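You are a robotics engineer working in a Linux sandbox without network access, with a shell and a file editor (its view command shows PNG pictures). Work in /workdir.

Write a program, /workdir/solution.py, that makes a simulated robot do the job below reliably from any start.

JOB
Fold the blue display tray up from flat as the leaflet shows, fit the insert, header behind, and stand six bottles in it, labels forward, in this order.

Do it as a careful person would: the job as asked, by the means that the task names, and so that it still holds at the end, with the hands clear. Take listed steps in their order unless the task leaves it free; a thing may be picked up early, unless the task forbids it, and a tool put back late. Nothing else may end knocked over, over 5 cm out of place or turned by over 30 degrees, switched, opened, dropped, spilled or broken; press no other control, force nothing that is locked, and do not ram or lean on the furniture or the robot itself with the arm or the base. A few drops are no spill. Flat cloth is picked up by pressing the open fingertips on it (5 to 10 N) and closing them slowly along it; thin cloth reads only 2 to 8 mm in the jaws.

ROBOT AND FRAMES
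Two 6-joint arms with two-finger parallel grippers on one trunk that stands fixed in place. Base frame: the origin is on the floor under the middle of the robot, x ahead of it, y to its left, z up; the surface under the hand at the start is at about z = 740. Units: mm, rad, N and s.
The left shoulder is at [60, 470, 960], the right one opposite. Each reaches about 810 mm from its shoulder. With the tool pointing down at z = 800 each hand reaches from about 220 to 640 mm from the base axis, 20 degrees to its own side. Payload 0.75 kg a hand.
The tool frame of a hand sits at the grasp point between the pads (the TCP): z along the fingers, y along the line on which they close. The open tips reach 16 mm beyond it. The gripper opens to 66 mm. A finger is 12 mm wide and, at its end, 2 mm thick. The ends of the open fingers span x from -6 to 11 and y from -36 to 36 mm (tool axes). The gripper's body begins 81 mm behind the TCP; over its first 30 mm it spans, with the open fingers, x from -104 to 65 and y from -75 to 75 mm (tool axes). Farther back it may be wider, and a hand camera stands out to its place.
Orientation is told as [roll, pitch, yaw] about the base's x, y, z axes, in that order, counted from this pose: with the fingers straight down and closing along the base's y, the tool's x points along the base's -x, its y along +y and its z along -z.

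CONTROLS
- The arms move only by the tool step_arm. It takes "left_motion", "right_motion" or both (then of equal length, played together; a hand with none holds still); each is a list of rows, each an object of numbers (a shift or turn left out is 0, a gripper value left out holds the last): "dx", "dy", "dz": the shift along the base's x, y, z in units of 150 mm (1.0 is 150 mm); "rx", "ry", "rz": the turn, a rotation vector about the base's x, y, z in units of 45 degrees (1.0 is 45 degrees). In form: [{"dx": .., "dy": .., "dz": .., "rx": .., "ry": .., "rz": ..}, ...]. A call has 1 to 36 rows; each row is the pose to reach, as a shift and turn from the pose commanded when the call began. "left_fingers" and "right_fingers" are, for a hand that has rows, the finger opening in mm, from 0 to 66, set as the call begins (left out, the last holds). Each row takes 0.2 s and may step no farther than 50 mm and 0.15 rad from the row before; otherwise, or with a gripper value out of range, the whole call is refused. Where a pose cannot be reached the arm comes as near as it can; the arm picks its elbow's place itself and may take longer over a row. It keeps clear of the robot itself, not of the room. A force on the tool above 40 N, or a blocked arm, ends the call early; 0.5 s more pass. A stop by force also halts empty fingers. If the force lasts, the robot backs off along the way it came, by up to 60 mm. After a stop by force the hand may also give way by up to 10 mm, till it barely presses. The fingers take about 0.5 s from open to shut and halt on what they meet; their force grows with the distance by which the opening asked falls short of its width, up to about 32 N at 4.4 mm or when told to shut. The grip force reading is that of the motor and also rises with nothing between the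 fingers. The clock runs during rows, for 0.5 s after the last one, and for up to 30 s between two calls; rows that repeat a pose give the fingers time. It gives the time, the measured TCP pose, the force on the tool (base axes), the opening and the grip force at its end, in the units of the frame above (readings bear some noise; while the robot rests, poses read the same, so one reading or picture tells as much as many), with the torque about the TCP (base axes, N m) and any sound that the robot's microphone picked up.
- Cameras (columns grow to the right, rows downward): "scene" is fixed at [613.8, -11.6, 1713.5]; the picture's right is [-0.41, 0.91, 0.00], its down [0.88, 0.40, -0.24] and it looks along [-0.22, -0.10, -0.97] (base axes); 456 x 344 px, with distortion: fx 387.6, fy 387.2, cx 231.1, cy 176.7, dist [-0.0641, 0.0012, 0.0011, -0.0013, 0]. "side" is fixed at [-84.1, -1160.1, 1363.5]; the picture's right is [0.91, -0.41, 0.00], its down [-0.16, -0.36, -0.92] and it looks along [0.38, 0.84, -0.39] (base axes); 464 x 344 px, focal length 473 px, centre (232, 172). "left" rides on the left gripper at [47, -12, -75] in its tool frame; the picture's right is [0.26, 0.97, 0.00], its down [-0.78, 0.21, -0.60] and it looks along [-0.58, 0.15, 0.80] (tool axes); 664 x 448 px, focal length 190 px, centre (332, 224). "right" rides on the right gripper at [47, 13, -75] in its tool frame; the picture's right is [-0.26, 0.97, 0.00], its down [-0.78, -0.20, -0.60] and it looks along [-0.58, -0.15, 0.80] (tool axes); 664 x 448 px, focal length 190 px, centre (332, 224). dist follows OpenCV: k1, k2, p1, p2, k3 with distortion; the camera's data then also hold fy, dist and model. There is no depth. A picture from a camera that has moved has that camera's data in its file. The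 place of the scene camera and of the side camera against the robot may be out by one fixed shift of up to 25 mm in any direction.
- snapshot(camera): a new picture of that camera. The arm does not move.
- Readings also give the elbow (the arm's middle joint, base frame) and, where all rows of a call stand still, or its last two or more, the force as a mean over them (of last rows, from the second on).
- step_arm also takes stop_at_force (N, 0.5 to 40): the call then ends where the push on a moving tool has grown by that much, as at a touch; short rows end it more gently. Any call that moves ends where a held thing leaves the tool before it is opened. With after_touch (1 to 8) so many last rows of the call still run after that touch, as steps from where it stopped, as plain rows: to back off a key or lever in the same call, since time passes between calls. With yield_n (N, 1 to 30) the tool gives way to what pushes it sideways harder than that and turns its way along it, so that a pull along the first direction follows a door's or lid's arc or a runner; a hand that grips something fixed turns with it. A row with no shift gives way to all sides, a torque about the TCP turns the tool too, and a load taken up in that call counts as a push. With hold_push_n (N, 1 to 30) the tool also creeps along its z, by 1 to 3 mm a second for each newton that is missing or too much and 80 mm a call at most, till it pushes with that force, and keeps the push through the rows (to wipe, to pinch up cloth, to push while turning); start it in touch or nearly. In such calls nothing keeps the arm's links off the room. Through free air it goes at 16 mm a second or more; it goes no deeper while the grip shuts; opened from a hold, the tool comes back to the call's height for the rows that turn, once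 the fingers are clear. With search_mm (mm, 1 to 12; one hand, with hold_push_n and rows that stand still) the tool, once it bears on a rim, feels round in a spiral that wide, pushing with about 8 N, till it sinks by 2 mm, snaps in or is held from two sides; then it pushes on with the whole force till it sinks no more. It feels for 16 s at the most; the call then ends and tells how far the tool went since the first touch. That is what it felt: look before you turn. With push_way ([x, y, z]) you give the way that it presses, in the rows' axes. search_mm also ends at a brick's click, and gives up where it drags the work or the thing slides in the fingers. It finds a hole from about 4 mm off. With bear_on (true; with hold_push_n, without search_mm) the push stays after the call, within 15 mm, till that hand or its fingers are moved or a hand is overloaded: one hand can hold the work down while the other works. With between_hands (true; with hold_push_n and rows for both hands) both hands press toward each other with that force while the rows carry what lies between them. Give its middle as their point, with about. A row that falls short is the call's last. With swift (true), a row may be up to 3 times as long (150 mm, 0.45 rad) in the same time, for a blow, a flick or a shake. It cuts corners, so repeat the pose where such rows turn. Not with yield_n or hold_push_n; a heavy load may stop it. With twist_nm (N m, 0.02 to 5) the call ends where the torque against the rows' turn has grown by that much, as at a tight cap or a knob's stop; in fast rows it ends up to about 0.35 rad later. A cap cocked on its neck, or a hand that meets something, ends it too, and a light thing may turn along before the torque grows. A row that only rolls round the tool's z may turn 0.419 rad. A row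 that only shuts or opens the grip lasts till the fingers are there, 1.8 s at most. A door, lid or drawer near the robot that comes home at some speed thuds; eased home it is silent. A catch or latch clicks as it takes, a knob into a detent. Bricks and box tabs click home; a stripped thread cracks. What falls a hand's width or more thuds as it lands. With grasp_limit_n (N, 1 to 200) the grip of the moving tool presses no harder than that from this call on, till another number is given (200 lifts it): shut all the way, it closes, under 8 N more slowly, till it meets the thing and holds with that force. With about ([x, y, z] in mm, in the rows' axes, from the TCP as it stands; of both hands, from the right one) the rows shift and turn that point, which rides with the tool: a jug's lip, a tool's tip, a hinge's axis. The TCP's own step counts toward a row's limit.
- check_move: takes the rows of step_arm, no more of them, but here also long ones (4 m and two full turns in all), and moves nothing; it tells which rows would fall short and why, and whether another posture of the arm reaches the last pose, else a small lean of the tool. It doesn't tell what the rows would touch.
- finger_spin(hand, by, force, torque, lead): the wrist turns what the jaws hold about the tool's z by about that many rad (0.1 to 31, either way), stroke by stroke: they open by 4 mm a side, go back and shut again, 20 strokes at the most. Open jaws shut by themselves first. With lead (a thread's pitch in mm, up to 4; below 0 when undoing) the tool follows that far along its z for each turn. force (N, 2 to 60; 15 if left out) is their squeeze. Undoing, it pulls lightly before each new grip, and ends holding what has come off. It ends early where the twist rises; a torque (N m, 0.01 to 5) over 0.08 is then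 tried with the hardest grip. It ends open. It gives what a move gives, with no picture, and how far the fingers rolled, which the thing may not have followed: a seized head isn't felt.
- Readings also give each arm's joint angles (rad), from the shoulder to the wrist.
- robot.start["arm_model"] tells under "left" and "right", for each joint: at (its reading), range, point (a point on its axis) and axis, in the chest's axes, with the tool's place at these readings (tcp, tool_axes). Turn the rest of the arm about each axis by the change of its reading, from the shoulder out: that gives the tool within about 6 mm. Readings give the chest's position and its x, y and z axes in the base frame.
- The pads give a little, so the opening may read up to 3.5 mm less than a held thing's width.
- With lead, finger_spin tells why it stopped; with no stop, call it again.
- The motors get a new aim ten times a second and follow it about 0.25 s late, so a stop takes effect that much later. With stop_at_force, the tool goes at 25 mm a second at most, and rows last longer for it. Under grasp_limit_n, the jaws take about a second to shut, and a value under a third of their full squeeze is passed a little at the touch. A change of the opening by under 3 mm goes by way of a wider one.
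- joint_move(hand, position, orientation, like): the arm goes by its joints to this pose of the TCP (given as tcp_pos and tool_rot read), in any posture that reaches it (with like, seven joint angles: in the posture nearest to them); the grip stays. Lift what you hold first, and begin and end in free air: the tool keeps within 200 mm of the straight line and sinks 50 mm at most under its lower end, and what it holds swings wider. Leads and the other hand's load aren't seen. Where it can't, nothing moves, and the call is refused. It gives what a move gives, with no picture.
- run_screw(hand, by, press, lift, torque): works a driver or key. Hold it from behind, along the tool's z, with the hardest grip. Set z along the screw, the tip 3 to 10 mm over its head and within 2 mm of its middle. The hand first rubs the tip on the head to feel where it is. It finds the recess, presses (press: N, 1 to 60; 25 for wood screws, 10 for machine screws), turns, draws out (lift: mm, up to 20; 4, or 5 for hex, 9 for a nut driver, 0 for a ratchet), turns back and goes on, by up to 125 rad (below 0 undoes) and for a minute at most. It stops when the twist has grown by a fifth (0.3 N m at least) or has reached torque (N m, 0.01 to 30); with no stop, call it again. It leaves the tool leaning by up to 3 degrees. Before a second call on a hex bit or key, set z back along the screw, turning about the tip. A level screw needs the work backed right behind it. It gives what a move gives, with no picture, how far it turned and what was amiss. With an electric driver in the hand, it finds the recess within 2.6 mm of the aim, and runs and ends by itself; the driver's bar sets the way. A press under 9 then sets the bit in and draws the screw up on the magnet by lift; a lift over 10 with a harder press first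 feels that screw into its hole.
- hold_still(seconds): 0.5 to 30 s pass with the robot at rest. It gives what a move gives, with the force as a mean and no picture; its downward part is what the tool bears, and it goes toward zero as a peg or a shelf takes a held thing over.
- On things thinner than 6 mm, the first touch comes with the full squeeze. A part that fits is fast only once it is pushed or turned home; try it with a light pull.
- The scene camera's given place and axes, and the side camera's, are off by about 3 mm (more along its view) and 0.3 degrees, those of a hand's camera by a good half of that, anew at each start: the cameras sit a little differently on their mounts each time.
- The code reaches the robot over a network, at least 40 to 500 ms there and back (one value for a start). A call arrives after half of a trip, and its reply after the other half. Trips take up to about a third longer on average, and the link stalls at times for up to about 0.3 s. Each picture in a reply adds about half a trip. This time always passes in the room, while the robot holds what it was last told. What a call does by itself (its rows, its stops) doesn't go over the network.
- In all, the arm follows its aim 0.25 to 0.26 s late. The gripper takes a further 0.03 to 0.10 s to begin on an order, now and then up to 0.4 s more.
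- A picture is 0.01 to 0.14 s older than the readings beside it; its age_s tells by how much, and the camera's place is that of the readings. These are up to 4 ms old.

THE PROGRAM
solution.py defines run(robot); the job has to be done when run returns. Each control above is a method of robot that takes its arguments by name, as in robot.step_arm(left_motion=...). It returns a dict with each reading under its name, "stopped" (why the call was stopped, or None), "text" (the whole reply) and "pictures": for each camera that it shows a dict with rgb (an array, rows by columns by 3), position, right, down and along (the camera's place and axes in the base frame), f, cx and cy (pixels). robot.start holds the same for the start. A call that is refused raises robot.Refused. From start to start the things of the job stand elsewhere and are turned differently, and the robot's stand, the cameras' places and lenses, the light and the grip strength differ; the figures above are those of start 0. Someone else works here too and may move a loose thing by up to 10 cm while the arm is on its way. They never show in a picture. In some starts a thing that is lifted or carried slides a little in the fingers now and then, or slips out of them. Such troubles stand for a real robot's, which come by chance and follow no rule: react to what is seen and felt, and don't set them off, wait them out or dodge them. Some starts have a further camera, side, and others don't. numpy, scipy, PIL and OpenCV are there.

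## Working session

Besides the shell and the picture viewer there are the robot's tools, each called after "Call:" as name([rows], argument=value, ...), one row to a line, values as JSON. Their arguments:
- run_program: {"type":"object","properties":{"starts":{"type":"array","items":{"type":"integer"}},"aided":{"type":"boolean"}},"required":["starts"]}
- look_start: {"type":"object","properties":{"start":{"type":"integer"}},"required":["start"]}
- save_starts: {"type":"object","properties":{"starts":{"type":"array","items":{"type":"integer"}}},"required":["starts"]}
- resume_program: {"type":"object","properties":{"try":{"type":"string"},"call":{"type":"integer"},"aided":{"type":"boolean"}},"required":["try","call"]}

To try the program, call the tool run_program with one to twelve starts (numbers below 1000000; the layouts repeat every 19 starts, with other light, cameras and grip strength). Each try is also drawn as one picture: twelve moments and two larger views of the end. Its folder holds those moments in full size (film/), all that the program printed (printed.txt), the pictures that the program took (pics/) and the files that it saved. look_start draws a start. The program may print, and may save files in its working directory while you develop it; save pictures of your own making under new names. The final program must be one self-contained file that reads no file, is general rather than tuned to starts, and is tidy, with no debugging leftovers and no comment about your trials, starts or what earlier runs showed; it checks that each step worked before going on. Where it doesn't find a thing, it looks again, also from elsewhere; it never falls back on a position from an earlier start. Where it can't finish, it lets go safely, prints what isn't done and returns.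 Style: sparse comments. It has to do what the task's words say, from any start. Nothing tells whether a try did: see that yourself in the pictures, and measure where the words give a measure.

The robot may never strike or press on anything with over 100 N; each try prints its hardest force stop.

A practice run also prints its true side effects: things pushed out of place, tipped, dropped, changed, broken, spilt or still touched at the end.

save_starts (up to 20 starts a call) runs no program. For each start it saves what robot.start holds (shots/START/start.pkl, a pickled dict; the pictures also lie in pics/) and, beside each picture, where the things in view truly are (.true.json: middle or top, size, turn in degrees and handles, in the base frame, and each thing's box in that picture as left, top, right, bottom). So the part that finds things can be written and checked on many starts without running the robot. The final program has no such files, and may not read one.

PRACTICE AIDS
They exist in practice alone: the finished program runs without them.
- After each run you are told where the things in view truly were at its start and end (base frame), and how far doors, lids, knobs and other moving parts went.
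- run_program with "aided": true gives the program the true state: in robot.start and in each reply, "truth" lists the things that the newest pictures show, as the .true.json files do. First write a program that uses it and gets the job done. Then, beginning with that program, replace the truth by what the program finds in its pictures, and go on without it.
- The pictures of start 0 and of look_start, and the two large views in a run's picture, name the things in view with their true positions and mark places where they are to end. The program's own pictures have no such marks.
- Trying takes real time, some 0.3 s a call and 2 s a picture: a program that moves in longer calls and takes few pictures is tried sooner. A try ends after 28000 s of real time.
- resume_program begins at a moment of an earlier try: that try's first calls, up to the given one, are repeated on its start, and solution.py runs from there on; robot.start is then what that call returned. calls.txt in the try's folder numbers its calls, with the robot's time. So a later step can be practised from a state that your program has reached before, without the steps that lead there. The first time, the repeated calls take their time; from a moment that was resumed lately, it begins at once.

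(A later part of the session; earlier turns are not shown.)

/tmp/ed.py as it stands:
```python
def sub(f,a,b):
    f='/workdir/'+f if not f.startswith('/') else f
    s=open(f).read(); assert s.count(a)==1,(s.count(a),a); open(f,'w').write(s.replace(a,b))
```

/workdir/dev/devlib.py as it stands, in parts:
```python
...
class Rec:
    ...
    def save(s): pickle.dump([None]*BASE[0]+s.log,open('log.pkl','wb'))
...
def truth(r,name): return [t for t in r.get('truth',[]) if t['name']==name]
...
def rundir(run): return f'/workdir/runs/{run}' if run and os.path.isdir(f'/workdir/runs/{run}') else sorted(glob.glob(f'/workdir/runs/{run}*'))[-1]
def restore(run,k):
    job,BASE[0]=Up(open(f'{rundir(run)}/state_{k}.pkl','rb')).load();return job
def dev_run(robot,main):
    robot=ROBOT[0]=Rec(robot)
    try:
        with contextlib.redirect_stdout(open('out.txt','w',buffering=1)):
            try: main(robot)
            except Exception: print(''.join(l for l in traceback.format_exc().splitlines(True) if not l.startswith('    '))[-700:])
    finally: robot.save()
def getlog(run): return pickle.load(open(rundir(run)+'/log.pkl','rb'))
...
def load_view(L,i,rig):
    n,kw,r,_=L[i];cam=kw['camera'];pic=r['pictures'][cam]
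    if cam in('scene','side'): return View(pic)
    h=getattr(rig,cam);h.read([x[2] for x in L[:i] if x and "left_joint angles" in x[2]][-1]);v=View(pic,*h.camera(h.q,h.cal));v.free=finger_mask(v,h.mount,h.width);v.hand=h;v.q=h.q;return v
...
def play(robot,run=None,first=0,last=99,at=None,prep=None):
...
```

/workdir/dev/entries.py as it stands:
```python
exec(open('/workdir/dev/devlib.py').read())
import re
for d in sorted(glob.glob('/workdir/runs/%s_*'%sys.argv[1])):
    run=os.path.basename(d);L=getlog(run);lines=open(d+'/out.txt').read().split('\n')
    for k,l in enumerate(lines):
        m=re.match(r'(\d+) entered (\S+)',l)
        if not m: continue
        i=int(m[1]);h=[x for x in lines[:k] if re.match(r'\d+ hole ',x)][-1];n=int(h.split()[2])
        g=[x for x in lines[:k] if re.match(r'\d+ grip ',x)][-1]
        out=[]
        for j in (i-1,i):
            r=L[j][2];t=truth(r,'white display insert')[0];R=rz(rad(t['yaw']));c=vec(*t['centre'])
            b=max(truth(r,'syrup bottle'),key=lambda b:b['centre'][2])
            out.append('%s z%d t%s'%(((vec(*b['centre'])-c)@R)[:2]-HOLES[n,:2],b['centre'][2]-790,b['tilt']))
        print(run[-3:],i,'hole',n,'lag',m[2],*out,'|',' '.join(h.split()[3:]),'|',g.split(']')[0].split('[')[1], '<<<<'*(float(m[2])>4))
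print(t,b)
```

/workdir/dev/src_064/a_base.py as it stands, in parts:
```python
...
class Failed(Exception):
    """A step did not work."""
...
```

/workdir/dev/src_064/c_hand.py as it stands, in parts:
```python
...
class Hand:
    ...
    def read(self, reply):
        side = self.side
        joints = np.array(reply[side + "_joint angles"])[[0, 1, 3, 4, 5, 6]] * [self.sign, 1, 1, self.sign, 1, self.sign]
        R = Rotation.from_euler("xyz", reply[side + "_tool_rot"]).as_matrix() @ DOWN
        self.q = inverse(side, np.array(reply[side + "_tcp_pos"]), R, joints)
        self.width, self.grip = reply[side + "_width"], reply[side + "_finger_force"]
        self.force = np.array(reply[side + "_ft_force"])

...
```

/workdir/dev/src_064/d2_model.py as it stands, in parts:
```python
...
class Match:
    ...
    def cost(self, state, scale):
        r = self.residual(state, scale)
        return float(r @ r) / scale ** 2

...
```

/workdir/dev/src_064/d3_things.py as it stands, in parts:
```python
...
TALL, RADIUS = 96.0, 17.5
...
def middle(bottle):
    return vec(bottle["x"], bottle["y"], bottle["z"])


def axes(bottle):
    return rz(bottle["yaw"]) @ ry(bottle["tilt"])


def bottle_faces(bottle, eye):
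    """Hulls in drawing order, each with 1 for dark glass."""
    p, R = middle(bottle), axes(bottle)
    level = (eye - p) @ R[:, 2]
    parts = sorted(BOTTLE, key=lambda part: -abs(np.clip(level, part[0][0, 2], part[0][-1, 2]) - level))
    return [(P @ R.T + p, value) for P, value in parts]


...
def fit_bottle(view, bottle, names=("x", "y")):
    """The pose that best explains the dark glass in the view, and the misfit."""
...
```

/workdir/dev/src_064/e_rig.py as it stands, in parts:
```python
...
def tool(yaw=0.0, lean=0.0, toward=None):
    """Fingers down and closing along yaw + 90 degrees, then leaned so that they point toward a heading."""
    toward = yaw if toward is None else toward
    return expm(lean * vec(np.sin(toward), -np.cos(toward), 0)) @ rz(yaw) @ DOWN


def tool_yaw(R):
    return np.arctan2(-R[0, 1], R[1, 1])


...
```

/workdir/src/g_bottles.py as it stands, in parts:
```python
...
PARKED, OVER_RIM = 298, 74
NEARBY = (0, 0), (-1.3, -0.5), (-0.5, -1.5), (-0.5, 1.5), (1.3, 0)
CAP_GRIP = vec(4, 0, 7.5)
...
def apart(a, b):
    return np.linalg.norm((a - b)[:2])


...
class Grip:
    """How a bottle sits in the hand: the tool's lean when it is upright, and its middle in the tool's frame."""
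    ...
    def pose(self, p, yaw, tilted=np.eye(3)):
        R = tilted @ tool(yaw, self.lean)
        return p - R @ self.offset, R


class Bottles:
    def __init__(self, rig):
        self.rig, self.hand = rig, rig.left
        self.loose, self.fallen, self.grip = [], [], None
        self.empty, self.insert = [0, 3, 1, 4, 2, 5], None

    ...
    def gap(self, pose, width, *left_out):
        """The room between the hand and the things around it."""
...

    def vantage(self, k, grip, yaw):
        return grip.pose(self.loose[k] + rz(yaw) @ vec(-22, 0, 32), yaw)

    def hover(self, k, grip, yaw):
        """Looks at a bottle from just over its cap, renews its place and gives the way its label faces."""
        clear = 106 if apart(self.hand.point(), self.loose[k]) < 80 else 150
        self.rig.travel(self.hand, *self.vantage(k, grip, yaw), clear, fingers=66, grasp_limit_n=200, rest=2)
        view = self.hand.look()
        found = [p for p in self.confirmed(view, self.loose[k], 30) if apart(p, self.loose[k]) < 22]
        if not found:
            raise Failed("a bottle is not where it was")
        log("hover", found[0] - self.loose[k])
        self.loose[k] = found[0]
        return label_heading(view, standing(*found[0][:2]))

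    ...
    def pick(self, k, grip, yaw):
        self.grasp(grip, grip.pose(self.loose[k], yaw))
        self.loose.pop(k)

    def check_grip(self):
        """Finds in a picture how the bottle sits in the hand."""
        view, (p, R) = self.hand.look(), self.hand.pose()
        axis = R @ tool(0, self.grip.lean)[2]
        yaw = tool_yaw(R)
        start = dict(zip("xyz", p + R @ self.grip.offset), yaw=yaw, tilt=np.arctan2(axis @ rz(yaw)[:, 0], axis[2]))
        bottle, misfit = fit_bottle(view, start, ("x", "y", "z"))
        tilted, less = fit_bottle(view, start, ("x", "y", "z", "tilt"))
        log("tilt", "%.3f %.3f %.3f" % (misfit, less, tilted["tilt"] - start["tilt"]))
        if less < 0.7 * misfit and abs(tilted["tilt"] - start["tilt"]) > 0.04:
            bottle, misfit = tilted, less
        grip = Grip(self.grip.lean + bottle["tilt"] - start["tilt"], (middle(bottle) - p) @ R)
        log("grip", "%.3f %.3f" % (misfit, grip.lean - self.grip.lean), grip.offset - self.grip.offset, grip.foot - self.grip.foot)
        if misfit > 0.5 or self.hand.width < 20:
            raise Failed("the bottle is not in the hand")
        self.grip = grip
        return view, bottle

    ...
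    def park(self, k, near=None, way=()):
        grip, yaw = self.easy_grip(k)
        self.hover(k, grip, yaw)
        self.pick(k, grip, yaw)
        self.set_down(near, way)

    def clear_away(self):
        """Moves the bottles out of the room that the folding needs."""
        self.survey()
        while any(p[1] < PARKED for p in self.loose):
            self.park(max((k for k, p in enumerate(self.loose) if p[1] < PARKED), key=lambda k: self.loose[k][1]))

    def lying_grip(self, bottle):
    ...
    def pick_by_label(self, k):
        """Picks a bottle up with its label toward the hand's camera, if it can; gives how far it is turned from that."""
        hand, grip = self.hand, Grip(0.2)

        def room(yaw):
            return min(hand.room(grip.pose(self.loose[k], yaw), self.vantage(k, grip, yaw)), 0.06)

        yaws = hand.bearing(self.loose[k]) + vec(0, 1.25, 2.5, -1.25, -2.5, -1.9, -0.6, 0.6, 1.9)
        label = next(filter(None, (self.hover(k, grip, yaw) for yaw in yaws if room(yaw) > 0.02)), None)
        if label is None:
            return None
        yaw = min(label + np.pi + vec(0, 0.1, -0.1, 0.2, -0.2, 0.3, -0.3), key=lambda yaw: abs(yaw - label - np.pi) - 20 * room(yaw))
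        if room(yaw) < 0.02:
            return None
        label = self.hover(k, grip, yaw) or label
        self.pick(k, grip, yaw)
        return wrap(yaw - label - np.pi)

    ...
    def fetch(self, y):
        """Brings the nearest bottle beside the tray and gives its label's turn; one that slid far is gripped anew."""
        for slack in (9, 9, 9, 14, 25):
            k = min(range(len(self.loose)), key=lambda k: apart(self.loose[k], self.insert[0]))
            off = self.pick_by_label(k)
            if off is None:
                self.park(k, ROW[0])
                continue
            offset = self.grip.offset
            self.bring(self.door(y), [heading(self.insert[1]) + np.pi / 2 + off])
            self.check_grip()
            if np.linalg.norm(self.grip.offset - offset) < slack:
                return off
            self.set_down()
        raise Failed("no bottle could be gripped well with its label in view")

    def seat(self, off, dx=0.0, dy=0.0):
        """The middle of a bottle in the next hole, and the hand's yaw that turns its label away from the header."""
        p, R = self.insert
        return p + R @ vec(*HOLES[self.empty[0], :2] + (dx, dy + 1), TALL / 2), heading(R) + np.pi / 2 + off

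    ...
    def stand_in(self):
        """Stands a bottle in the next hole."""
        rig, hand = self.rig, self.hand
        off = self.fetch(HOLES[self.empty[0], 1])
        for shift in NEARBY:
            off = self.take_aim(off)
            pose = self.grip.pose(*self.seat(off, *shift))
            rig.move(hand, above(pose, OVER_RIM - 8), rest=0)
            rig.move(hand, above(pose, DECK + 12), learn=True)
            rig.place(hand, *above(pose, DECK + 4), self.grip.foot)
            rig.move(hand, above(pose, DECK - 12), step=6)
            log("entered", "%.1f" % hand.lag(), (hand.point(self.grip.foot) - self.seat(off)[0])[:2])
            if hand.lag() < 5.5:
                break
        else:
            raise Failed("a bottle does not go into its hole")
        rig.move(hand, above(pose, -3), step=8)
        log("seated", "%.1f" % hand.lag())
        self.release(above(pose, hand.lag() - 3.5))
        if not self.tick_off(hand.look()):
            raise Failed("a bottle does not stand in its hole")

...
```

```bash
cd /workdir && sed -n '/^class Match/,$p' src/d2_model.py; cat > dev/tilt1.py <<'E'
exec(open('/workdir/dev/devlib.py').read())
np.set_printoptions(precision=3)
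def cases(run,state):
    import re
    L=getlog(run);job=restore(run,state) if isinstance(state,int) else restore(*state)
    for l in open(rundir(run)+'/out.txt'):
        m=re.match(r'(\d+) grip ',l)
        if not m: continue
        i=int(m[1]);v=load_view(L,i,job.rig);bs=truth(L[i][2],'syrup bottle')
        p,R=v.hand.pose()
        b=min(bs,key=lambda b:np.linalg.norm(vec(*b['centre'])-p)) if bs else None
        yield i,v,p,R,b
if __name__=='__main__':
  for i,v,p,R,b in cases('068_start321',('064_start321',11)):
    if i>560: break
    g=Grip(0.2);axis=R@tool(0,g.lean)[2];yaw=tool_yaw(R)
    out=[]
    for d in (None,0,0.1,-0.1,0.2,-0.2,0.3):
        gg=Grip(0.2+(d or 0));s=dict(zip("xyz",p+R@gg.offset),yaw=yaw,tilt=np.arctan2(axis@rz(yaw)[:,0],axis[2])+(d or 0))
        t0=s['tilt']-(d or 0)
        f,m=fit_bottle(v,s,("x","y","z")+(("tilt",) if d is not None else ()))
        out.append('%5.1f/%.3f'%(np.degrees(f['tilt']),m))
    print(i,'true',b['tilt'],'hand %.1f'%np.degrees(t0),*out)
E
python3 dev/tilt1.py
```

```text
class Match:
    """Fits named values of a model so that its drawing agrees with what the views show."""

    def __init__(self, views, shown, faces):
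        self.views, self.faces = views, faces
        self.shown = [shown(view) for view in views]
        self.small = {}

    def residual(self, state, scale):
        if scale not in self.small:
            self.small[scale] = [(shrink(a.astype(np.float32), scale), shrink(b.astype(np.float32), scale) ** 4) for a, b in self.shown]
        return np.concatenate([cv2.GaussianBlur((draw(view, self.faces(state, view.p), scale) - seen) * weight, (0, 0), 0.8).ravel()
                               for view, (seen, weight) in zip(self.views, self.small[scale])])

    def cost(self, state, scale):
        r = self.residual(state, scale)
        return float(r @ r) / scale ** 2

    def scan(self, state, name, values, scale=0.5):
        return min((dict(state, **{name: v}) for v in values), key=lambda s: self.cost(s, scale))

    def refine(self, state, names, scales=(0.125, 0.25, 0.5, 1), rounds=5):
        units = vec(*[1 if name in ("x", "y", "z") else 0.008 if name == "yaw" else 0.02 for name in names])
        for scale in scales:
            steps = units * 0.3 / scale

            def moved(d):
                return dict(state, **{name: state[name] + v for name, v in zip(names, d * steps)})

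            for _ in range(rounds):
                r = self.residual(state, scale)
                J = np.array([self.residual(moved(d), scale) - r for d in np.eye(len(names))])
                used = abs(J).sum(0) > 0
                J = J[:, used]
                d = -np.linalg.solve(J @ J.T + np.eye(len(names)) * 0.05, J @ r[used])
                tries = [(float(r @ r) / scale ** 2, 0)] + [(self.cost(moved(d * k), scale), k) for k in (1, 2.5)]
                if min(tries)[1] == 2.5:
                    tries.append((self.cost(moved(d * 7), scale), 7))
                d = d * min(tries)[1]
                state = moved(d)
                if abs(d).max() < 0.3:
                    break
        return state

    def misfit(self, state):
        """Area that disagrees, as a share of the model's area in view."""
        area = sum((draw(view, self.faces(state, view.p), 0.5) * shrink(weight.astype(np.float32), 0.5)).sum()
                   for view, (_, weight) in zip(self.views, self.shown))
        return self.cost(state, 0.5) / (4 * area + 1)
509 true 1 hand 0.4   0.4/0.054   1.2/0.051   6.3/0.069   2.3/0.042  13.6/0.102   3.9/0.050  21.2/0.153
511 true 0 hand 0.1   0.1/0.048   0.8/0.045   5.8/0.062  -3.8/0.061  13.2/0.099   1.1/0.047  21.9/0.161
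517 true 2 hand 0.4   0.4/0.057   2.5/0.044   7.3/0.062   5.6/0.053  12.1/0.080   4.3/0.039  22.6/0.146
525 true 3 hand 0.1   0.1/0.055   2.5/0.043   7.0/0.060   5.7/0.033  10.2/0.076   5.5/0.037  22.2/0.147
532 true 6 hand 0.2   0.2/0.078   1.7/0.078   6.5/0.064  10.1/0.058  12.0/0.089   9.1/0.045  20.6/0.132
540 true 8 hand -0.1  -0.1/0.104   2.1/0.092   7.6/0.074   8.7/0.059  11.7/0.091   9.3/0.055  19.2/0.148
547 true 12 hand 0.1   0.1/0.144   2.2/0.114   6.5/0.103  14.2/0.057  12.2/0.089  13.8/0.059  19.9/0.139
555 true 16 hand 0.1   0.1/0.247   3.9/0.196   7.3/0.171  19.1/0.095  12.8/0.141  19.9/0.075  20.9/0.141
```

```bash
cd /workdir && cat > dev/tilt2.py <<'E'
exec(open('/workdir/dev/tilt1.py').read().split("if __name__")[0])
def tipped(bottle, by):
    new = dict(bottle, tilt=bottle["tilt"] + by)
    return dict(new, **dict(zip("xyz", middle(bottle) + 25 * (axes(bottle) - axes(new))[:, 2])))
def one(a):
    run,st=a;rows=[]
    for i,v,p,R,b in cases(run,st):
        if b is None or np.linalg.norm(vec(*b['centre'])-p)>80: continue
        yaw=tool_yaw(R);s=dict(zip('xyz',vec(*b['centre'])),yaw=yaw,tilt=0.)
        s.update(zip('xyz',p+R@CAP_GRIP-UP*41))
        f,m=fit_bottle(v,s,("x","y","z"))
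        f0,m0=fit_bottle(v,s,("x","y","z","tilt"))
        f1,m1=min((fit_bottle(v,tipped(f,by),("x","y","z","tilt")) for by in (0,.15,-.15,.3,-.3)),key=lambda t:t[1])
        rows.append((int(run[:3]),int(run.split('start')[1]),i,b['tilt'],m,np.degrees(f0['tilt']),m0/m,np.degrees(f1['tilt']),m1/m))
    return rows
if __name__=='__main__':
    from multiprocessing import Pool
    jobs=[('068_start321',('064_start321',11)),('065_start241',2)]
    for d in sorted(glob.glob('/workdir/runs/06[124]_*')):
        st=[k for k in (11,4,2,1) if os.path.exists(f'{d}/state_{k}.pkl')]
        if st: jobs.append((os.path.basename(d),st[0]))
    rows=np.array(sum(Pool(4).map(one,jobs),[]));np.save('/tmp/tilts.npy',rows)
    np.set_printoptions(precision=2)
    print(len(rows));q=rows[rows[:,3]<=1]
    print('upright',len(q),'new tilt pct',np.percentile(q[:,7],[0,1,5,50,95,99,100]),'ratio',np.percentile(q[:,8],[0,1,5,50]))
    print(rows[(rows[:,3]>=3)|((abs(rows[:,7])>4.5)&(rows[:,8]<.8))])
E
nproc; time python3 dev/tilt2.py
```

```text
2
379
upright 362 new tilt pct [-15.69  -5.86   0.72   2.53   4.25   5.6    6.12] ratio [0.55 0.68 0.75 0.86]
[[ 68.   321.   517.     2.     0.06   2.9    0.79   5.57   0.63]
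 [ 68.   321.   525.     3.     0.06   2.68   0.77   5.49   0.61]
 [ 68.   321.   532.     6.     0.08   0.38   0.96   7.36   0.52]
 [ 68.   321.   540.     8.     0.1    0.42   0.94   9.68   0.54]
 [ 68.   321.   547.    12.     0.12   3.     1.16  14.66   0.44]
 [ 68.   321.   555.    16.     0.26  18.27   0.38  18.95   0.24]
 [ 61.   211.    99.     1.     0.1    1.87   0.91   5.87   0.55]
 [ 62.   226.   570.     6.     0.07   0.81   1.04   5.13   0.89]
 [ 62.   232.    76.     6.     0.12   3.74   1.    -0.12   0.93]
 [ 64.   242.   106.     6.     0.09  -1.33   0.98   0.89   0.83]
 [ 64.   243.    59.     1.     0.06   1.1    1.03   5.47   0.73]
 [ 64.   244.   575.    11.     0.12   1.41   0.9   12.86   0.42]
 [ 64.   317.   479.     2.     0.06   1.15   1.01   4.81   0.74]
 [ 64.   317.   499.     1.     0.06   0.18   1.     4.78   0.74]
 [ 64.   317.   561.     0.     0.07  -0.2    0.98   4.98   0.78]
 [ 64.   321.   533.    10.     0.16   3.14   0.88  14.14   0.42]]
real	0m28.236s
user	0m44.952s
sys	0m3.360s
```

```bash
cd /workdir && python3 - <<'E'
import sys; sys.path.insert(0,'/tmp')
from ed import sub
f='/workdir/src/g_bottles.py'
sub('/workdir/src/d3_things.py','''def bottle_faces(bottle, eye):''','''def tipped(bottle, by):
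    """The bottle tilted about its shoulder."""
    new = dict(bottle, tilt=bottle["tilt"] + by)
    return dict(new, **dict(zip("xyz", middle(bottle) + 25 * (axes(bottle) - axes(new))[:, 2])))


def bottle_faces(bottle, eye):''')
sub(f,'''        tilted, less = fit_bottle(view, start, ("x", "y", "z", "tilt"))
''','''        fits = [fit_bottle(view, tipped(bottle, by), ("x", "y", "z", "tilt")) for by in (0, 0.15, -0.15, 0.3, -0.3)]
        tilted, less = min(fits, key=lambda fit: fit[1])
''')
sub(f,'''        if less < 0.7 * misfit and abs(tilted["tilt"] - start["tilt"]) > 0.04:''','''        if less < 0.6 * misfit and abs(tilted["tilt"] - start["tilt"]) > 0.11:''')
sub(f,'NEARBY = (0, 0), (-1.3, -0.5), (-0.5, -1.5), (-0.5, 1.5), (1.3, 0)','AIMS = (-0.4, 1), (-1.4, 1.3)')
sub(f,'for shift in NEARBY:','for shift in AIMS:')
sub(f,'+ (dx, dy + 1), TALL / 2)','+ (dx, dy), TALL / 2)')
sub(f,'''            offset = self.grip.offset
''','''            foot = self.grip.foot
''')
sub(f,'np.linalg.norm(self.grip.offset - offset) < slack','np.linalg.norm(self.grip.foot - foot) < slack')
sub(f,'''        self.loose, self.fallen, self.grip = [], [], None
''','''        self.loose, self.fallen, self.missed, self.grip = [], [], [], None
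''')
sub(f,'''        if not found:
            raise Failed("a bottle is not where it was")
''','''        if not found:
            self.missed.append(self.loose[k])
            raise Failed("a bottle is not where it was")
''')
sub(f,'''    def vantage(self, k, grip, yaw):
''','''    def first(self, cost, among=None):
        """The loose bottle to take next; one that could not be seen from close by waits for the others."""
        misses = [sum(apart(p, other) < 22 for other in self.missed) for p in self.loose]
        return min(among or range(len(self.loose)), key=lambda k: (misses[k], cost(self.loose[k])))

    def vantage(self, k, grip, yaw):
''')
sub(f,'''            self.park(max((k for k, p in enumerate(self.loose) if p[1] < PARKED), key=lambda k: self.loose[k][1]))
''','''            self.park(self.first(lambda p: -p[1], [k for k, p in enumerate(self.loose) if p[1] < PARKED]))
''')
sub(f,'''            k = min(range(len(self.loose)), key=lambda k: apart(self.loose[k], self.insert[0]))
''','''            k = self.first(lambda p: apart(p, self.insert[0]))
''')
sub(f,'''        if room(yaw) < 0.02:
            return None
        label = self.hover''','''        if room(yaw) < 0.02 or self.gap(grip.pose(self.loose[k], yaw), 46, self.loose[k]) < -5:
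            return None
        label = self.hover''')
E
grep -n "def gap" -A10 src/g_bottles.py | head -14; cat > solution.py <<'E'
exec(open('/workdir/dev/devlib.py').read())
def run(robot): dev_run(robot,lambda r:play(r,'064_start321',11,17,566))
E
sed -n 556,570p runs/068_start321/calls.txt
```

```text
65:    def gap(self, pose, width, *left_out):
66-        """The room between the hand and the things around it."""
67-        points = [p + SPINE for p in self.loose + self.filled() if not any(p is other for other in left_out)]
68-        points += [middle(bottle) + SPINE @ axes(bottle).T for bottle in self.fallen]
69-        if self.insert:
70-            rim = [(x, y, 32) for x in range(-78, 79, 26) for y in (-46, 46)] + [(x, y, 32) for x in (-78, 78) for y in (-16, 16)]
71-            header = [(x, HEADER_Y, z) for x in range(-60, 61, 30) for z in (70, 110)]
72-            points.append(np.array(rim + header) @ self.insert[1].T + self.insert[0])
73-        return hand_gap(pose, width, np.reshape(np.vstack(points) if points else [], (-1, 3))) - RADIUS
74-
75-    def lying(self, view, **limits):
556 1057.6 s step_arm
557 1058.8 s step_arm
558 1060.0 s step_arm
559 1061.4 s step_arm
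560 1064.2 s step_arm
561 1064.4 s snapshot
562 1065.7 s step_arm
563 1066.9 s step_arm
564 1069.7 s step_arm
565 1071.1 s step_arm
566 1075.7 s step_arm
567 1075.8 s snapshot
568 1077.6 s step_arm
569 1077.6 s snapshot
570 1082.2 s step_arm
```

Call:
resume_program(try="068_start321", call=566, aided=true)

```text
start 321: the program ran to its end; ended at 1581 s after 265 calls; force stops 0; side effects: none; picture: runs/069_start321/film.png
truly, at the start (base frame, mm): blue display tray middle [403.0, -126.0, 741.0], turned 127.0 degrees; white display insert middle [406.0, -449.0, 802.0], turned 14.0 degrees; syrup bottle middle [503.0, 106.0, 788.0], turned -24.0 degrees; syrup bottle middle [302.0, 221.0, 788.0], turned 63.0 degrees; syrup bottle middle [396.0, 151.0, 788.0], turned -152.0 degrees; syrup bottle middle [373.0, 231.0, 788.0], turned -30.0 degrees; syrup bottle middle [591.0, 171.0, 788.0], turned -86.0 degrees; syrup bottle middle [514.0, 171.0, 788.0], turned -166.0 degrees; blue display tray back wall middle [337.0, -175.0, 741.0], turned to -0.0 degrees (shut 90.0, open 0.0); blue display tray right back ear middle [270.0, -83.0, 741.0], turned to -0.0 degrees (shut 90.0, open 0.0); blue display tray right outer wall middle [334.0, -34.0, 741.0], turned to 0.0 degrees (shut 90.0, open 0.0); blue display tray right wall top middle [319.0, -13.0, 741.0], turned to -0.0 degrees (shut 90.0, open 0.0); blue display tray right inner wall middle [304.0, 7.0, 741.0], turned to -0.0 degrees (shut 90.0, open 0.0); blue display tray front wall middle [469.0, -76.0, 741.0], turned to -0.0 degrees (shut 90.0, open 0.0); blue display tray right front ear middle [399.0, 14.0, 741.0], turned to -0.0 degrees (shut 90.0, open 0.0); blue display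 tray left back ear middle [407.0, -265.0, 741.0], turned to 0.0 degrees (shut 90.0, open 0.0)
truly, at the end (base frame, mm): blue display tray middle [342.0, 45.0, 741.0], turned -94.0 degrees; white display insert middle [344.0, 45.0, 804.0], turned -94.0 degrees; syrup bottle middle [364.0, 44.0, 790.0], turned -90.0 degrees; syrup bottle middle [318.0, 325.0, 788.0], turned 64.0 degrees; syrup bottle middle [360.0, -9.0, 790.0], turned -93.0 degrees; syrup bottle middle [355.0, 329.0, 788.0], turned -90.0 degrees; syrup bottle middle [316.0, 47.0, 790.0], turned -93.0 degrees; syrup bottle middle [310.0, -6.0, 790.0], turned -92.0 degrees
truly, parts that move: blue display tray back wall turns from 90 (shut) to 0 (open) degrees: -0 at the start, -0 to 88 on the way, 88 at the end; blue display tray right back ear turns from 90 (shut) to 0 (open) degrees: -0 at the start, -0 to -0 on the way, -0 at the end; blue display tray right outer wall turns from 90 (shut) to 0 (open) degrees: 0 at the start, 0 to 89.4 on the way, 89.4 at the end; blue display tray right wall top turns from 90 (shut) to 0 (open) degrees: -0 at the start, -0 to 87.9 on the way, 87.8 at the end; blue display tray right inner wall turns from 90 (shut) to 0 (open) degrees: -0 at the start, -0 to 91.9 on the way, 91.7 at the end; blue display tray front wall turns from 90 (shut) to 0 (open) degrees: -0 at the start, -0 to 87.2 on the way, 87.1 at the end; blue display tray right front ear turns from 90 (shut) to 0 (open) degrees: -0 at the start, -0 to 89.5 on the way, 89.5 at the end; blue display tray left back ear turns from 90 (shut) to 0 (open) degrees: 0 at the start, 0 to 0 on the way, 0 at the end
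```

```bash
cd /workdir && grep -c "not where" runs/069_start321/out.txt; python3 - <<'E'
import sys; sys.path.insert(0,'/tmp')
from ed import sub
f='/workdir/src/g_bottles.py'
sub(f,'''    def first(self, cost, among=None):
        """The loose bottle to take next; one that could not be seen from close by waits for the others."""
        misses = [sum(apart(p, other) < 22 for other in self.missed) for p in self.loose]
        return min(among or range(len(self.loose)), key=lambda k: (misses[k], cost(self.loose[k])))
''','''    def misses(self, k):
        """How often this bottle could not be seen from close by, as where another hides it."""
        return sum(apart(self.loose[k], p) < 22 for p in self.missed)

    def first(self, cost, among=None):
        """The loose bottle to take next."""
        return min(among or range(len(self.loose)), key=lambda k: (self.misses(k) // 2, cost(self.loose[k])))
''')
sub(f,'''        self.loose.pop(k)
''','''        self.loose.pop(k)
        self.missed.clear()
''')
sub(f,'''            off = self.pick_by_label(k)
''','''            off = None if self.misses(k) else self.pick_by_label(k)
''')
E
```

```text
10
```

Call:
resume_program(try="068_start321", call=566, aided=true)

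```text
start 321: the program ran to its end; ended at 1425 s after 219 calls; force stops 0; side effects: none; picture: runs/070_start321/film.png
truly, at the start (base frame, mm): blue display tray middle [403.0, -126.0, 741.0], turned 127.0 degrees; white display insert middle [406.0, -449.0, 802.0], turned 14.0 degrees; syrup bottle middle [503.0, 106.0, 788.0], turned -24.0 degrees; syrup bottle middle [302.0, 221.0, 788.0], turned 63.0 degrees; syrup bottle middle [396.0, 151.0, 788.0], turned -152.0 degrees; syrup bottle middle [373.0, 231.0, 788.0], turned -30.0 degrees; syrup bottle middle [591.0, 171.0, 788.0], turned -86.0 degrees; syrup bottle middle [514.0, 171.0, 788.0], turned -166.0 degrees; blue display tray back wall middle [337.0, -175.0, 741.0], turned to -0.0 degrees (shut 90.0, open 0.0); blue display tray right back ear middle [270.0, -83.0, 741.0], turned to -0.0 degrees (shut 90.0, open 0.0); blue display tray right outer wall middle [334.0, -34.0, 741.0], turned to 0.0 degrees (shut 90.0, open 0.0); blue display tray right wall top middle [319.0, -13.0, 741.0], turned to -0.0 degrees (shut 90.0, open 0.0); blue display tray right inner wall middle [304.0, 7.0, 741.0], turned to -0.0 degrees (shut 90.0, open 0.0); blue display tray front wall middle [469.0, -76.0, 741.0], turned to -0.0 degrees (shut 90.0, open 0.0); blue display tray right front ear middle [399.0, 14.0, 741.0], turned to -0.0 degrees (shut 90.0, open 0.0); blue display tray left back ear middle [407.0, -265.0, 741.0], turned to 0.0 degrees (shut 90.0, open 0.0)
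truly, at the end (base frame, mm): blue display tray middle [342.0, 45.0, 741.0], turned -94.0 degrees; white display insert middle [344.0, 46.0, 804.0], turned -94.0 degrees; syrup bottle middle [367.0, 99.0, 790.0], turned -90.0 degrees; syrup bottle middle [316.0, 48.0, 790.0], turned -93.0 degrees; syrup bottle middle [312.0, -7.0, 790.0], turned -94.0 degrees; syrup bottle middle [360.0, -9.0, 790.0], turned -93.0 degrees; syrup bottle middle [319.0, 101.0, 790.0], turned -93.0 degrees; syrup bottle middle [364.0, 45.0, 790.0], turned -92.0 degrees
truly, parts that move: blue display tray back wall turns from 90 (shut) to 0 (open) degrees: -0 at the start, -0 to 88 on the way, 88 at the end; blue display tray right back ear turns from 90 (shut) to 0 (open) degrees: -0 at the start, -0 to -0 on the way, -0 at the end; blue display tray right outer wall turns from 90 (shut) to 0 (open) degrees: 0 at the start, 0 to 89.4 on the way, 89.4 at the end; blue display tray right wall top turns from 90 (shut) to 0 (open) degrees: -0 at the start, -0 to 87.8 on the way, 87.7 at the end; blue display tray right inner wall turns from 90 (shut) to 0 (open) degrees: -0 at the start, -0 to 91.8 on the way, 91.7 at the end; blue display tray front wall turns from 90 (shut) to 0 (open) degrees: -0 at the start, -0 to 87.2 on the way, 87.1 at the end; blue display tray right front ear turns from 90 (shut) to 0 (open) degrees: -0 at the start, -0 to 89.5 on the way, 89.5 at the end; blue display tray left back ear turns from 90 (shut) to 0 (open) degrees: 0 at the start, 0 to 0 on the way, 0 at the end
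```

```bash
cd /workdir && ./brief; grep -E "entered" runs/070_start321/out.txt; ./build && python3 dev/unused.py; cp solution.py dev/solution_071.py
```

```text
== runs/070_start321 ## step 18 call 785 cpu 17
bottle 1: a bottle is not where it was
   FAIL at 585 [('add_bottle', 2129), ('stand_in', 1836), ('fetch', 1803), ('pick_by_label', 1791), ('hover', 1620)]
bottle 4: a bottle does not go into its hole
   FAIL at 699 [('add_bottle', 2129), ('stand_in', 1848)]
629 entered 1.9 [1.1 0.2]
649 entered 0.5 [ 1.1 -0.3]
669 entered 0.5 [ 1.8 -0.5]
693 entered 12.2 [ 5. -3.]
699 entered 13.0 [ 6.5 -2.8]
738 entered 0.8 [1.4 0.9]
760 entered -1.4 [1.  0.3]
780 entered -0.1 [ 0.6 -0.2]
2145 lines
unused def run 2140
longest line 146
```

```bash
cd /workdir && python3 dev/entries.py 070 | cut -c1-150 | head -8; sed -n '/^67[0-9] /,/^700 /p' runs/070_start321/out.txt | cut -c1-120 | head -24; python3 - <<'E'
exec(open('/workdir/dev/devlib.py').read())
L=getlog('070_start321');job=restore('070_start321',15);h=job.rig.left
for i in range(686,700):
    n,kw,r,_=L[i]
    if n!='step_arm': continue
    h.read(r);p,R=h.pose();b=max(truth(r,'syrup bottle'),key=lambda b:b['centre'][2])
    print(i,len(kw['left_motion']),p+R@Grip(.2).offset,b['centre'],b['tilt'],'lean %.1f %.1f'%tuple(np.degrees((R@tool(0,.2)[2])[:2])),h.force)
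print(truth(r,'white display insert'))
E
```

```text
321 629 hole 0 lag 1.9 [0.7 0.1] z26 t0 [-0.3 -0. ] z11 t0 | [-0.3 0.2 0. ] 5.3 -1 | -0.1  0.   0.6 
321 649 hole 3 lag 0.5 [ 0.2 -1. ] z23 t0 [1.  1.1] z9 t1 | [ 0.4 -0.2 0. ] 3.5 -1 |  0.1  0.2 -0.2 
321 669 hole 1 lag 0.5 [-1.3 -0.8] z24 t1 [0.6 0.3] z10 t1 | [ 0. -0.2 0. ] 3.3 -3 |  0.4 -0.2 -1.5 
321 693 hole 4 lag 12.2 [-0.1  1.2] z24 t1 [0.7 3.3] z20 t2 | [0.7 0.3 0. ] 1.8 -2 |  0.6 -0.3 -2.4 <<<<
321 699 hole 4 lag 13.0 [-1.2  2.2] z23 t2 [-0.3  4.2] z20 t3 | [0.4 0.1 0. ] 1.8 -2 |  0.2  0.3 -0.9 <<<<
321 738 hole 4 lag 0.8 [-1.1  1.2] z25 t0 [-0.   0.2] z10 t0 | [ 0.1 -0.3 0. ] 1.7 -1 |  0.  -0.1 -0.  
321 760 hole 2 lag -1.4 [0.5 0.5] z24 t1 [-0.5  0.4] z7 t1 | [-0.1 -0. 0. ] 1.7 -3 |  0.  -0.2 -0.1 
321 780 hole 5 lag -0.1 [-1.2  0.4] z24 t0 [0.8 0.5] z8 t1 | [ 0.2 0.1 -0. ] 1.0 -0 | -0.1 -0.2  0.3 
670 seated 1.8
673 stands [1.3 0.8] 0.11
## step 14 call 673 cpu 10
675 hover [-0.4  0.2  0. ]
677 hover [ 0.3 -1.2  0. ]
679 hover [0.6 0.5 0. ]
681 hover [-0.   0.4  0. ]
685 picked 27.1 25.3
685 bring low
687 tilt 0.061 0.051 0.052
687 grip 0.061 0.000 [0.3 0.3 2.5] [0.3 0.3 2.5]
689 tilt 0.052 0.048 0.024
689 grip 0.052 0.000 [ 0.6 -0.3 -2.4] [ 0.6 -0.3 -2.4]
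689 hole 4 [0.7 0.3 0. ] 1.8 -2
693 entered 12.2 [ 5. -3.]
695 tilt 0.055 0.049 0.032
695 grip 0.055 0.000 [ 0.2  0.3 -0.9] [ 0.2  0.3 -0.9]
695 hole 4 [0.4 0.1 0. ] 1.8 -2
699 entered 13.0 [ 6.5 -2.8]
bottle 4: a bottle does not go into its hole
   FAIL at 699 [('add_bottle', 2129), ('stand_in', 1848)]
700 bring low
686 34 [319.5 196.1 799. ] [322.0, 196.0, 798.0] 1 lean 0.1 -0.3 [-2.9  3.6 -1.4]
688 12 [315.5  88.9 864. ] [317.0, 89.0, 863.0] 1 lean 0.2 -0.3 [-2.1  4.3 -1.7]
690 2 [314.2  47.8 856.7] [316.0, 48.0, 856.0] 1 lean -0.0 -0.3 [-1.6  3.7 -1.9]
691 3 [313.7  46.5 822.3] [316.0, 47.0, 821.0] 1 lean 0.2 0.1 [ 1.4 -0.1  0. ]
692 2 [315.4  48.2 814.6] [317.0, 48.0, 814.0] 1 lean -0.2 0.1 [ 0.4 -1.4  0.3]
693 4 [318.1  45.7 810.1] [319.0, 47.0, 810.0] 2 lean -0.9 0.9 [-1.8  2.  14.5]
694 8 [315.7  89.4 860.1] [317.0, 90.0, 859.0] 2 lean 0.2 0.1 [ 2.2 -4.6 -2.2]
696 2 [314.6  49.1 856.6] [316.0, 50.0, 856.0] 2 lean 0.2 0.2 [-2.5  4.  -1.8]
697 3 [316.4  48.4 822.7] [318.0, 49.0, 822.0] 2 lean -0.1 0.0 [0.8 0.4 0.9]
698 2 [316.5  48.6 813.7] [318.0, 49.0, 813.0] 2 lean -0.2 0.1 [ 0.3 -0.6  0.2]
699 4 [320.1  45.7 810. ] [320.0, 48.0, 810.0] 3 lean -1.1 1.0 [-1.   0.8 16.6]
[{'name': 'white display insert', 'centre': [344.0, 46.0, 804.0], 'size': [166.0, 111.0, 125.0], 'yaw': -94.0, 'tilt': 0, 'foot_top_z': [742.0, 867.0]}]
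```

```bash
cd /workdir && sed -i 's/^AIMS = .*/AIMS = (-0.4, 0.8), (-1.2, 0.3)/' src/g_bottles.py && ./build && cp solution.py dev/solution_071.py
```

```text
2145 lines
```

Call:
run_program(starts=[412,413,414,415,416,417,418,419,420,421,422,423])

```text
start 412: the program crashed; ended at 951 s after 447 calls; force stops 0; side effects: dp insert is still touched; picture: runs/071_start412/film.png
truly, at the start (base frame, mm): blue display tray middle [417.0, -132.0, 741.0], turned 124.0 degrees; white display insert middle [397.0, -450.0, 802.0], turned 60.0 degrees; syrup bottle middle [381.0, 111.0, 788.0], turned -40.0 degrees; syrup bottle middle [379.0, 272.0, 788.0], turned -171.0 degrees; syrup bottle middle [519.0, 83.0, 788.0], turned -57.0 degrees; syrup bottle middle [310.0, 175.0, 788.0], turned 131.0 degrees; syrup bottle middle [523.0, 191.0, 788.0], turned -95.0 degrees; syrup bottle middle [404.0, 191.0, 788.0], turned -156.0 degrees; blue display tray back wall middle [349.0, -178.0, 741.0], turned to -0.0 degrees (shut 90.0, open 0.0); blue display tray right back ear middle [287.0, -82.0, 741.0], turned to -0.0 degrees (shut 90.0, open 0.0); blue display tray right outer wall middle [354.0, -37.0, 741.0], turned to 0.0 degrees (shut 90.0, open 0.0); blue display tray right inner wall middle [325.0, 6.0, 741.0], turned to -0.0 degrees (shut 90.0, open 0.0); blue display tray right wall top middle [339.0, -15.0, 741.0], turned to -0.0 degrees (shut 90.0, open 0.0); blue display tray left back ear middle [414.0, -271.0, 741.0], turned to 0.0 degrees (shut 90.0, open 0.0); blue display tray right front ear middle [421.0, 7.0, 741.0], turned to -0.0 degrees (shut 90.0, open 0.0); blue display tray left outer wall middle [481.0, -227.0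, 741.0], turned to 0.0 degrees (shut 90.0, open 0.0)
truly, at the end (base frame, mm): blue display tray middle [348.0, 31.0, 741.0], turned -90.0 degrees; white display insert middle [351.0, 30.0, 877.0], turned -90.0 degrees; syrup bottle middle [558.0, 324.0, 788.0], turned -38.0 degrees; syrup bottle middle [376.0, 323.0, 788.0], turned -171.0 degrees; syrup bottle middle [616.0, 322.0, 788.0], turned -56.0 degrees; syrup bottle middle [314.0, 323.0, 788.0], turned 121.0 degrees; syrup bottle middle [497.0, 322.0, 788.0], turned -95.0 degrees; syrup bottle middle [437.0, 323.0, 788.0], turned -155.0 degrees; blue display tray back wall middle [407.0, 31.0, 765.0], turned to 88.6 degrees (shut 90.0, open 0.0); blue display tray right wall top middle [348.0, -57.0, 788.0], turned to 88.1 degrees (shut 90.0, open 0.0); blue display tray left wall top middle [347.0, 120.0, 788.0], turned to 90.4 degrees (shut 90.0, open 0.0); blue display tray right back ear middle [381.0, -57.0, 764.0], turned to 89.5 degrees (shut 90.0, open 0.0); blue display tray right inner wall middle [348.0, -55.0, 765.0], turned to 91.5 degrees (shut 90.0, open 0.0); blue display tray right outer wall middle [348.0, -60.0, 765.0], turned to 89.4 degrees (shut 90.0, open 0.0); blue display tray left back ear middle [381.0, 120.0, 764.0], turned to 89.5 degrees (shut 90.0, open 0.0); blue display tray left inner wall middle [347.0, 118.0, 765.0], turned to 89.9 degrees (shut 90.0, open 0.0)
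truly, parts that move: blue display tray back wall turns from 90 (shut) to 0 (open) degrees: -0 at the start, -0 to 144.2 on the way, 88.6 at the end; blue display tray right back ear turns from 90 (shut) to 0 (open) degrees: -0 at the start, -6.8 to 145.5 on the way, 89.5 at the end; blue display tray right outer wall turns from 90 (shut) to 0 (open) degrees: 0 at the start, 0 to 89.7 on the way, 89.4 at the end; blue display tray right inner wall turns from 90 (shut) to 0 (open) degrees: -0 at the start, -0 to 107.1 on the way, 91.5 at the end; blue display tray right wall top turns from 90 (shut) to 0 (open) degrees: -0 at the start, -0 to 101.3 on the way, 88.1 at the end; blue display tray left back ear turns from 90 (shut) to 0 (open) degrees: 0 at the start, -6.8 to 146.1 on the way, 89.5 at the end; blue display tray right front ear turns from 90 (shut) to 0 (open) degrees: -0 at the start, -6.9 to 145.9 on the way, 89.5 at the end; blue display tray left outer wall turns from 90 (shut) to 0 (open) degrees: 0 at the start, 0 to 90.6 on the way, 89.4 at the end
Traceback (most recent call last):
  File "solution.py", line 2143, in run
    while steps and job.attempt(*steps[0]):
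                    ~~~~~~~~~~~^^^^^^^^^^^
  File "solution.py", line 2116, in attempt
    step()
    ~~~~^^
  File "solution.py", line 2079, in fit_insert
    insert.fit(level(*[folder.tray[name] for name in PLACE], CARD))
    ~~~~~~~~~~^^^^^^^^^^^^^^^^^^^^^^^^^^^^^^^^^^^^^^^^^^^^^^^^^^^^^
  File "solution.py", line 1947, in fit
    for dx, dy in NEARBY:
                  ^^^^^^
NameError: name 'NEARBY' is not defined

start 413: the program crashed; ended at 1126 s after 537 calls; force stops 0; side effects: dp insert is still touched; picture: runs/071_start413/film.png
truly, at the start (base frame, mm): blue display tray middle [439.0, -57.0, 741.0], turned -115.0 degrees; white display insert middle [540.0, -396.0, 802.0], turned 130.0 degrees; syrup bottle middle [290.0, 155.0, 788.0], turned -66.0 degrees; syrup bottle middle [350.0, 264.0, 788.0], turned 179.0 degrees; syrup bottle middle [352.0, 103.0, 788.0], turned -77.0 degrees; syrup bottle middle [412.0, 233.0, 788.0], turned 1.0 degrees; syrup bottle middle [597.0, 102.0, 788.0], turned -80.0 degrees; syrup bottle middle [634.0, 231.0, 788.0], turned 172.0 degrees; blue display tray right front ear middle [318.0, -126.0, 741.0], turned to 0.0 degrees (shut 90.0, open 0.0); blue display tray front wall middle [364.0, -22.0, 741.0], turned to -0.0 degrees (shut 90.0, open 0.0); blue display tray right outer wall middle [391.0, -160.0, 741.0], turned to 0.0 degrees (shut 90.0, open 0.0); blue display tray right wall top middle [380.0, -184.0, 741.0], turned to -0.0 degrees (shut 90.0, open 0.0); blue display tray right inner wall middle [369.0, -207.0, 741.0], turned to -0.0 degrees (shut 90.0, open 0.0); blue display tray right back ear middle [464.0, -194.0, 741.0], turned to 0.0 degrees (shut 90.0, open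 0.0); blue display tray back wall middle [513.0, -91.0, 741.0], turned to -0.0 degrees (shut 90.0, open 0.0); blue display tray left front ear middle [414.0, 81.0, 741.0], turned to -0.0 degrees (shut 90.0, open 0.0)
truly, at the end (base frame, mm): blue display tray middle [353.0, 41.0, 741.0], turned -90.0 degrees; white display insert middle [353.0, 41.0, 876.0], turned -89.0 degrees; syrup bottle middle [315.0, 327.0, 788.0], turned -65.0 degrees; syrup bottle middle [374.0, 327.0, 788.0], turned 179.0 degrees; syrup bottle middle [496.0, 325.0, 788.0], turned -77.0 degrees; syrup bottle middle [436.0, 326.0, 788.0], turned 1.0 degrees; syrup bottle middle [555.0, 327.0, 788.0], turned -80.0 degrees; syrup bottle middle [615.0, 325.0, 788.0], turned 172.0 degrees; blue display tray back wall middle [413.0, 41.0, 765.0], turned to 86.1 degrees (shut 90.0, open 0.0); blue display tray right wall top middle [353.0, -48.0, 788.0], turned to 88.2 degrees (shut 90.0, open 0.0); blue display tray left wall top middle [353.0, 130.0, 788.0], turned to 87.8 degrees (shut 90.0, open 0.0); blue display tray right back ear middle [388.0, -48.0, 765.0], turned to 89.5 degrees (shut 90.0, open 0.0); blue display tray right inner wall middle [353.0, -46.0, 765.0], turned to 92.3 degrees (shut 90.0, open 0.0); blue display tray left back ear middle [388.0, 130.0, 765.0], turned to 89.5 degrees (shut 90.0, open 0.0); blue display tray right outer wall middle [353.0, -50.0, 765.0], turned to 89.4 degrees (shut 90.0, open 0.0); blue display tray left inner wall middle [353.0, 127.0, 765.0], turned to 92.0 degrees (shut 90.0, open 0.0)
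truly, parts that move: blue display tray right front ear turns from 90 (shut) to 0 (open) degrees: 0 at the start, -8 to 147 on the way, 89.5 at the end; blue display tray front wall turns from 90 (shut) to 0 (open) degrees: -0 at the start, -0 to 144.9 on the way, 88.3 at the end; blue display tray right outer wall turns from 90 (shut) to 0 (open) degrees: 0 at the start, 0 to 90.6 on the way, 89.4 at the end; blue display tray right wall top turns from 90 (shut) to 0 (open) degrees: -0 at the start, -0 to 104.2 on the way, 88.2 at the end; blue display tray right inner wall turns from 90 (shut) to 0 (open) degrees: -0 at the start, -0 to 107 on the way, 92.3 at the end; blue display tray right back ear turns from 90 (shut) to 0 (open) degrees: 0 at the start, -10.8 to 146.3 on the way, 89.5 at the end; blue display tray back wall turns from 90 (shut) to 0 (open) degrees: -0 at the start, -0 to 146.3 on the way, 86.1 at the end; blue display tray left front ear turns from 90 (shut) to 0 (open) degrees: -0 at the start, -8 to 145.1 on the way, 89.5 at the end
Traceback (most recent call last):
  File "solution.py", line 2143, in run
    while steps and job.attempt(*steps[0]):
                    ~~~~~~~~~~~^^^^^^^^^^^
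  File "solution.py", line 2116, in attempt
    step()
    ~~~~^^
  File "solution.py", line 2079, in fit_insert
    insert.fit(level(*[folder.tray[name] for name in PLACE], CARD))
    ~~~~~~~~~~^^^^^^^^^^^^^^^^^^^^^^^^^^^^^^^^^^^^^^^^^^^^^^^^^^^^^
  File "solution.py", line 1947, in fit
    for dx, dy in NEARBY:
                  ^^^^^^
NameError: name 'NEARBY' is not defined

start 414: the program crashed; ended at 1057 s after 561 calls; force stops 0; side effects: dp insert is still touched; picture: runs/071_start414/film.png
truly, at the start (base frame, mm): blue display tray middle [452.0, -167.0, 741.0], turned -81.0 degrees; white display insert middle [442.0, -568.0, 802.0], turned -62.0 degrees; syrup bottle middle [297.0, -21.0, 788.0], turned -52.0 degrees; syrup bottle middle [320.0, 59.0, 788.0], turned -122.0 degrees; syrup bottle middle [443.0, 51.0, 788.0], turned -88.0 degrees; syrup bottle middle [456.0, 192.0, 788.0], turned 18.0 degrees; syrup bottle middle [408.0, 118.0, 788.0], turned -137.0 degrees; syrup bottle middle [620.0, 109.0, 788.0], turned -168.0 degrees; blue display tray front wall middle [371.0, -180.0, 741.0], turned to -0.0 degrees (shut 90.0, open 0.0); blue display tray left front ear middle [354.0, -68.0, 741.0], turned to -0.0 degrees (shut 90.0, open 0.0); blue display tray left inner wall middle [425.0, -3.0, 741.0], turned to -0.0 degrees (shut 90.0, open 0.0); blue display tray left outer wall middle [433.0, -54.0, 741.0], turned to 0.0 degrees (shut 90.0, open 0.0); blue display tray right front ear middle [391.0, -292.0, 741.0], turned to 0.0 degrees (shut 90.0, open 0.0); blue display tray left wall top middle [429.0, -29.0, 741.0], turned to -0.0 degrees (shut 90.0, open 0.0); blue display tray right outer wall middle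 [470.0, -280.0, 741.0], turned to 0.0 degrees (shut 90.0, open 0.0); blue display tray back wall middle [533.0, -153.0, 741.0], turned to -0.0 degrees (shut 90.0, open 0.0)
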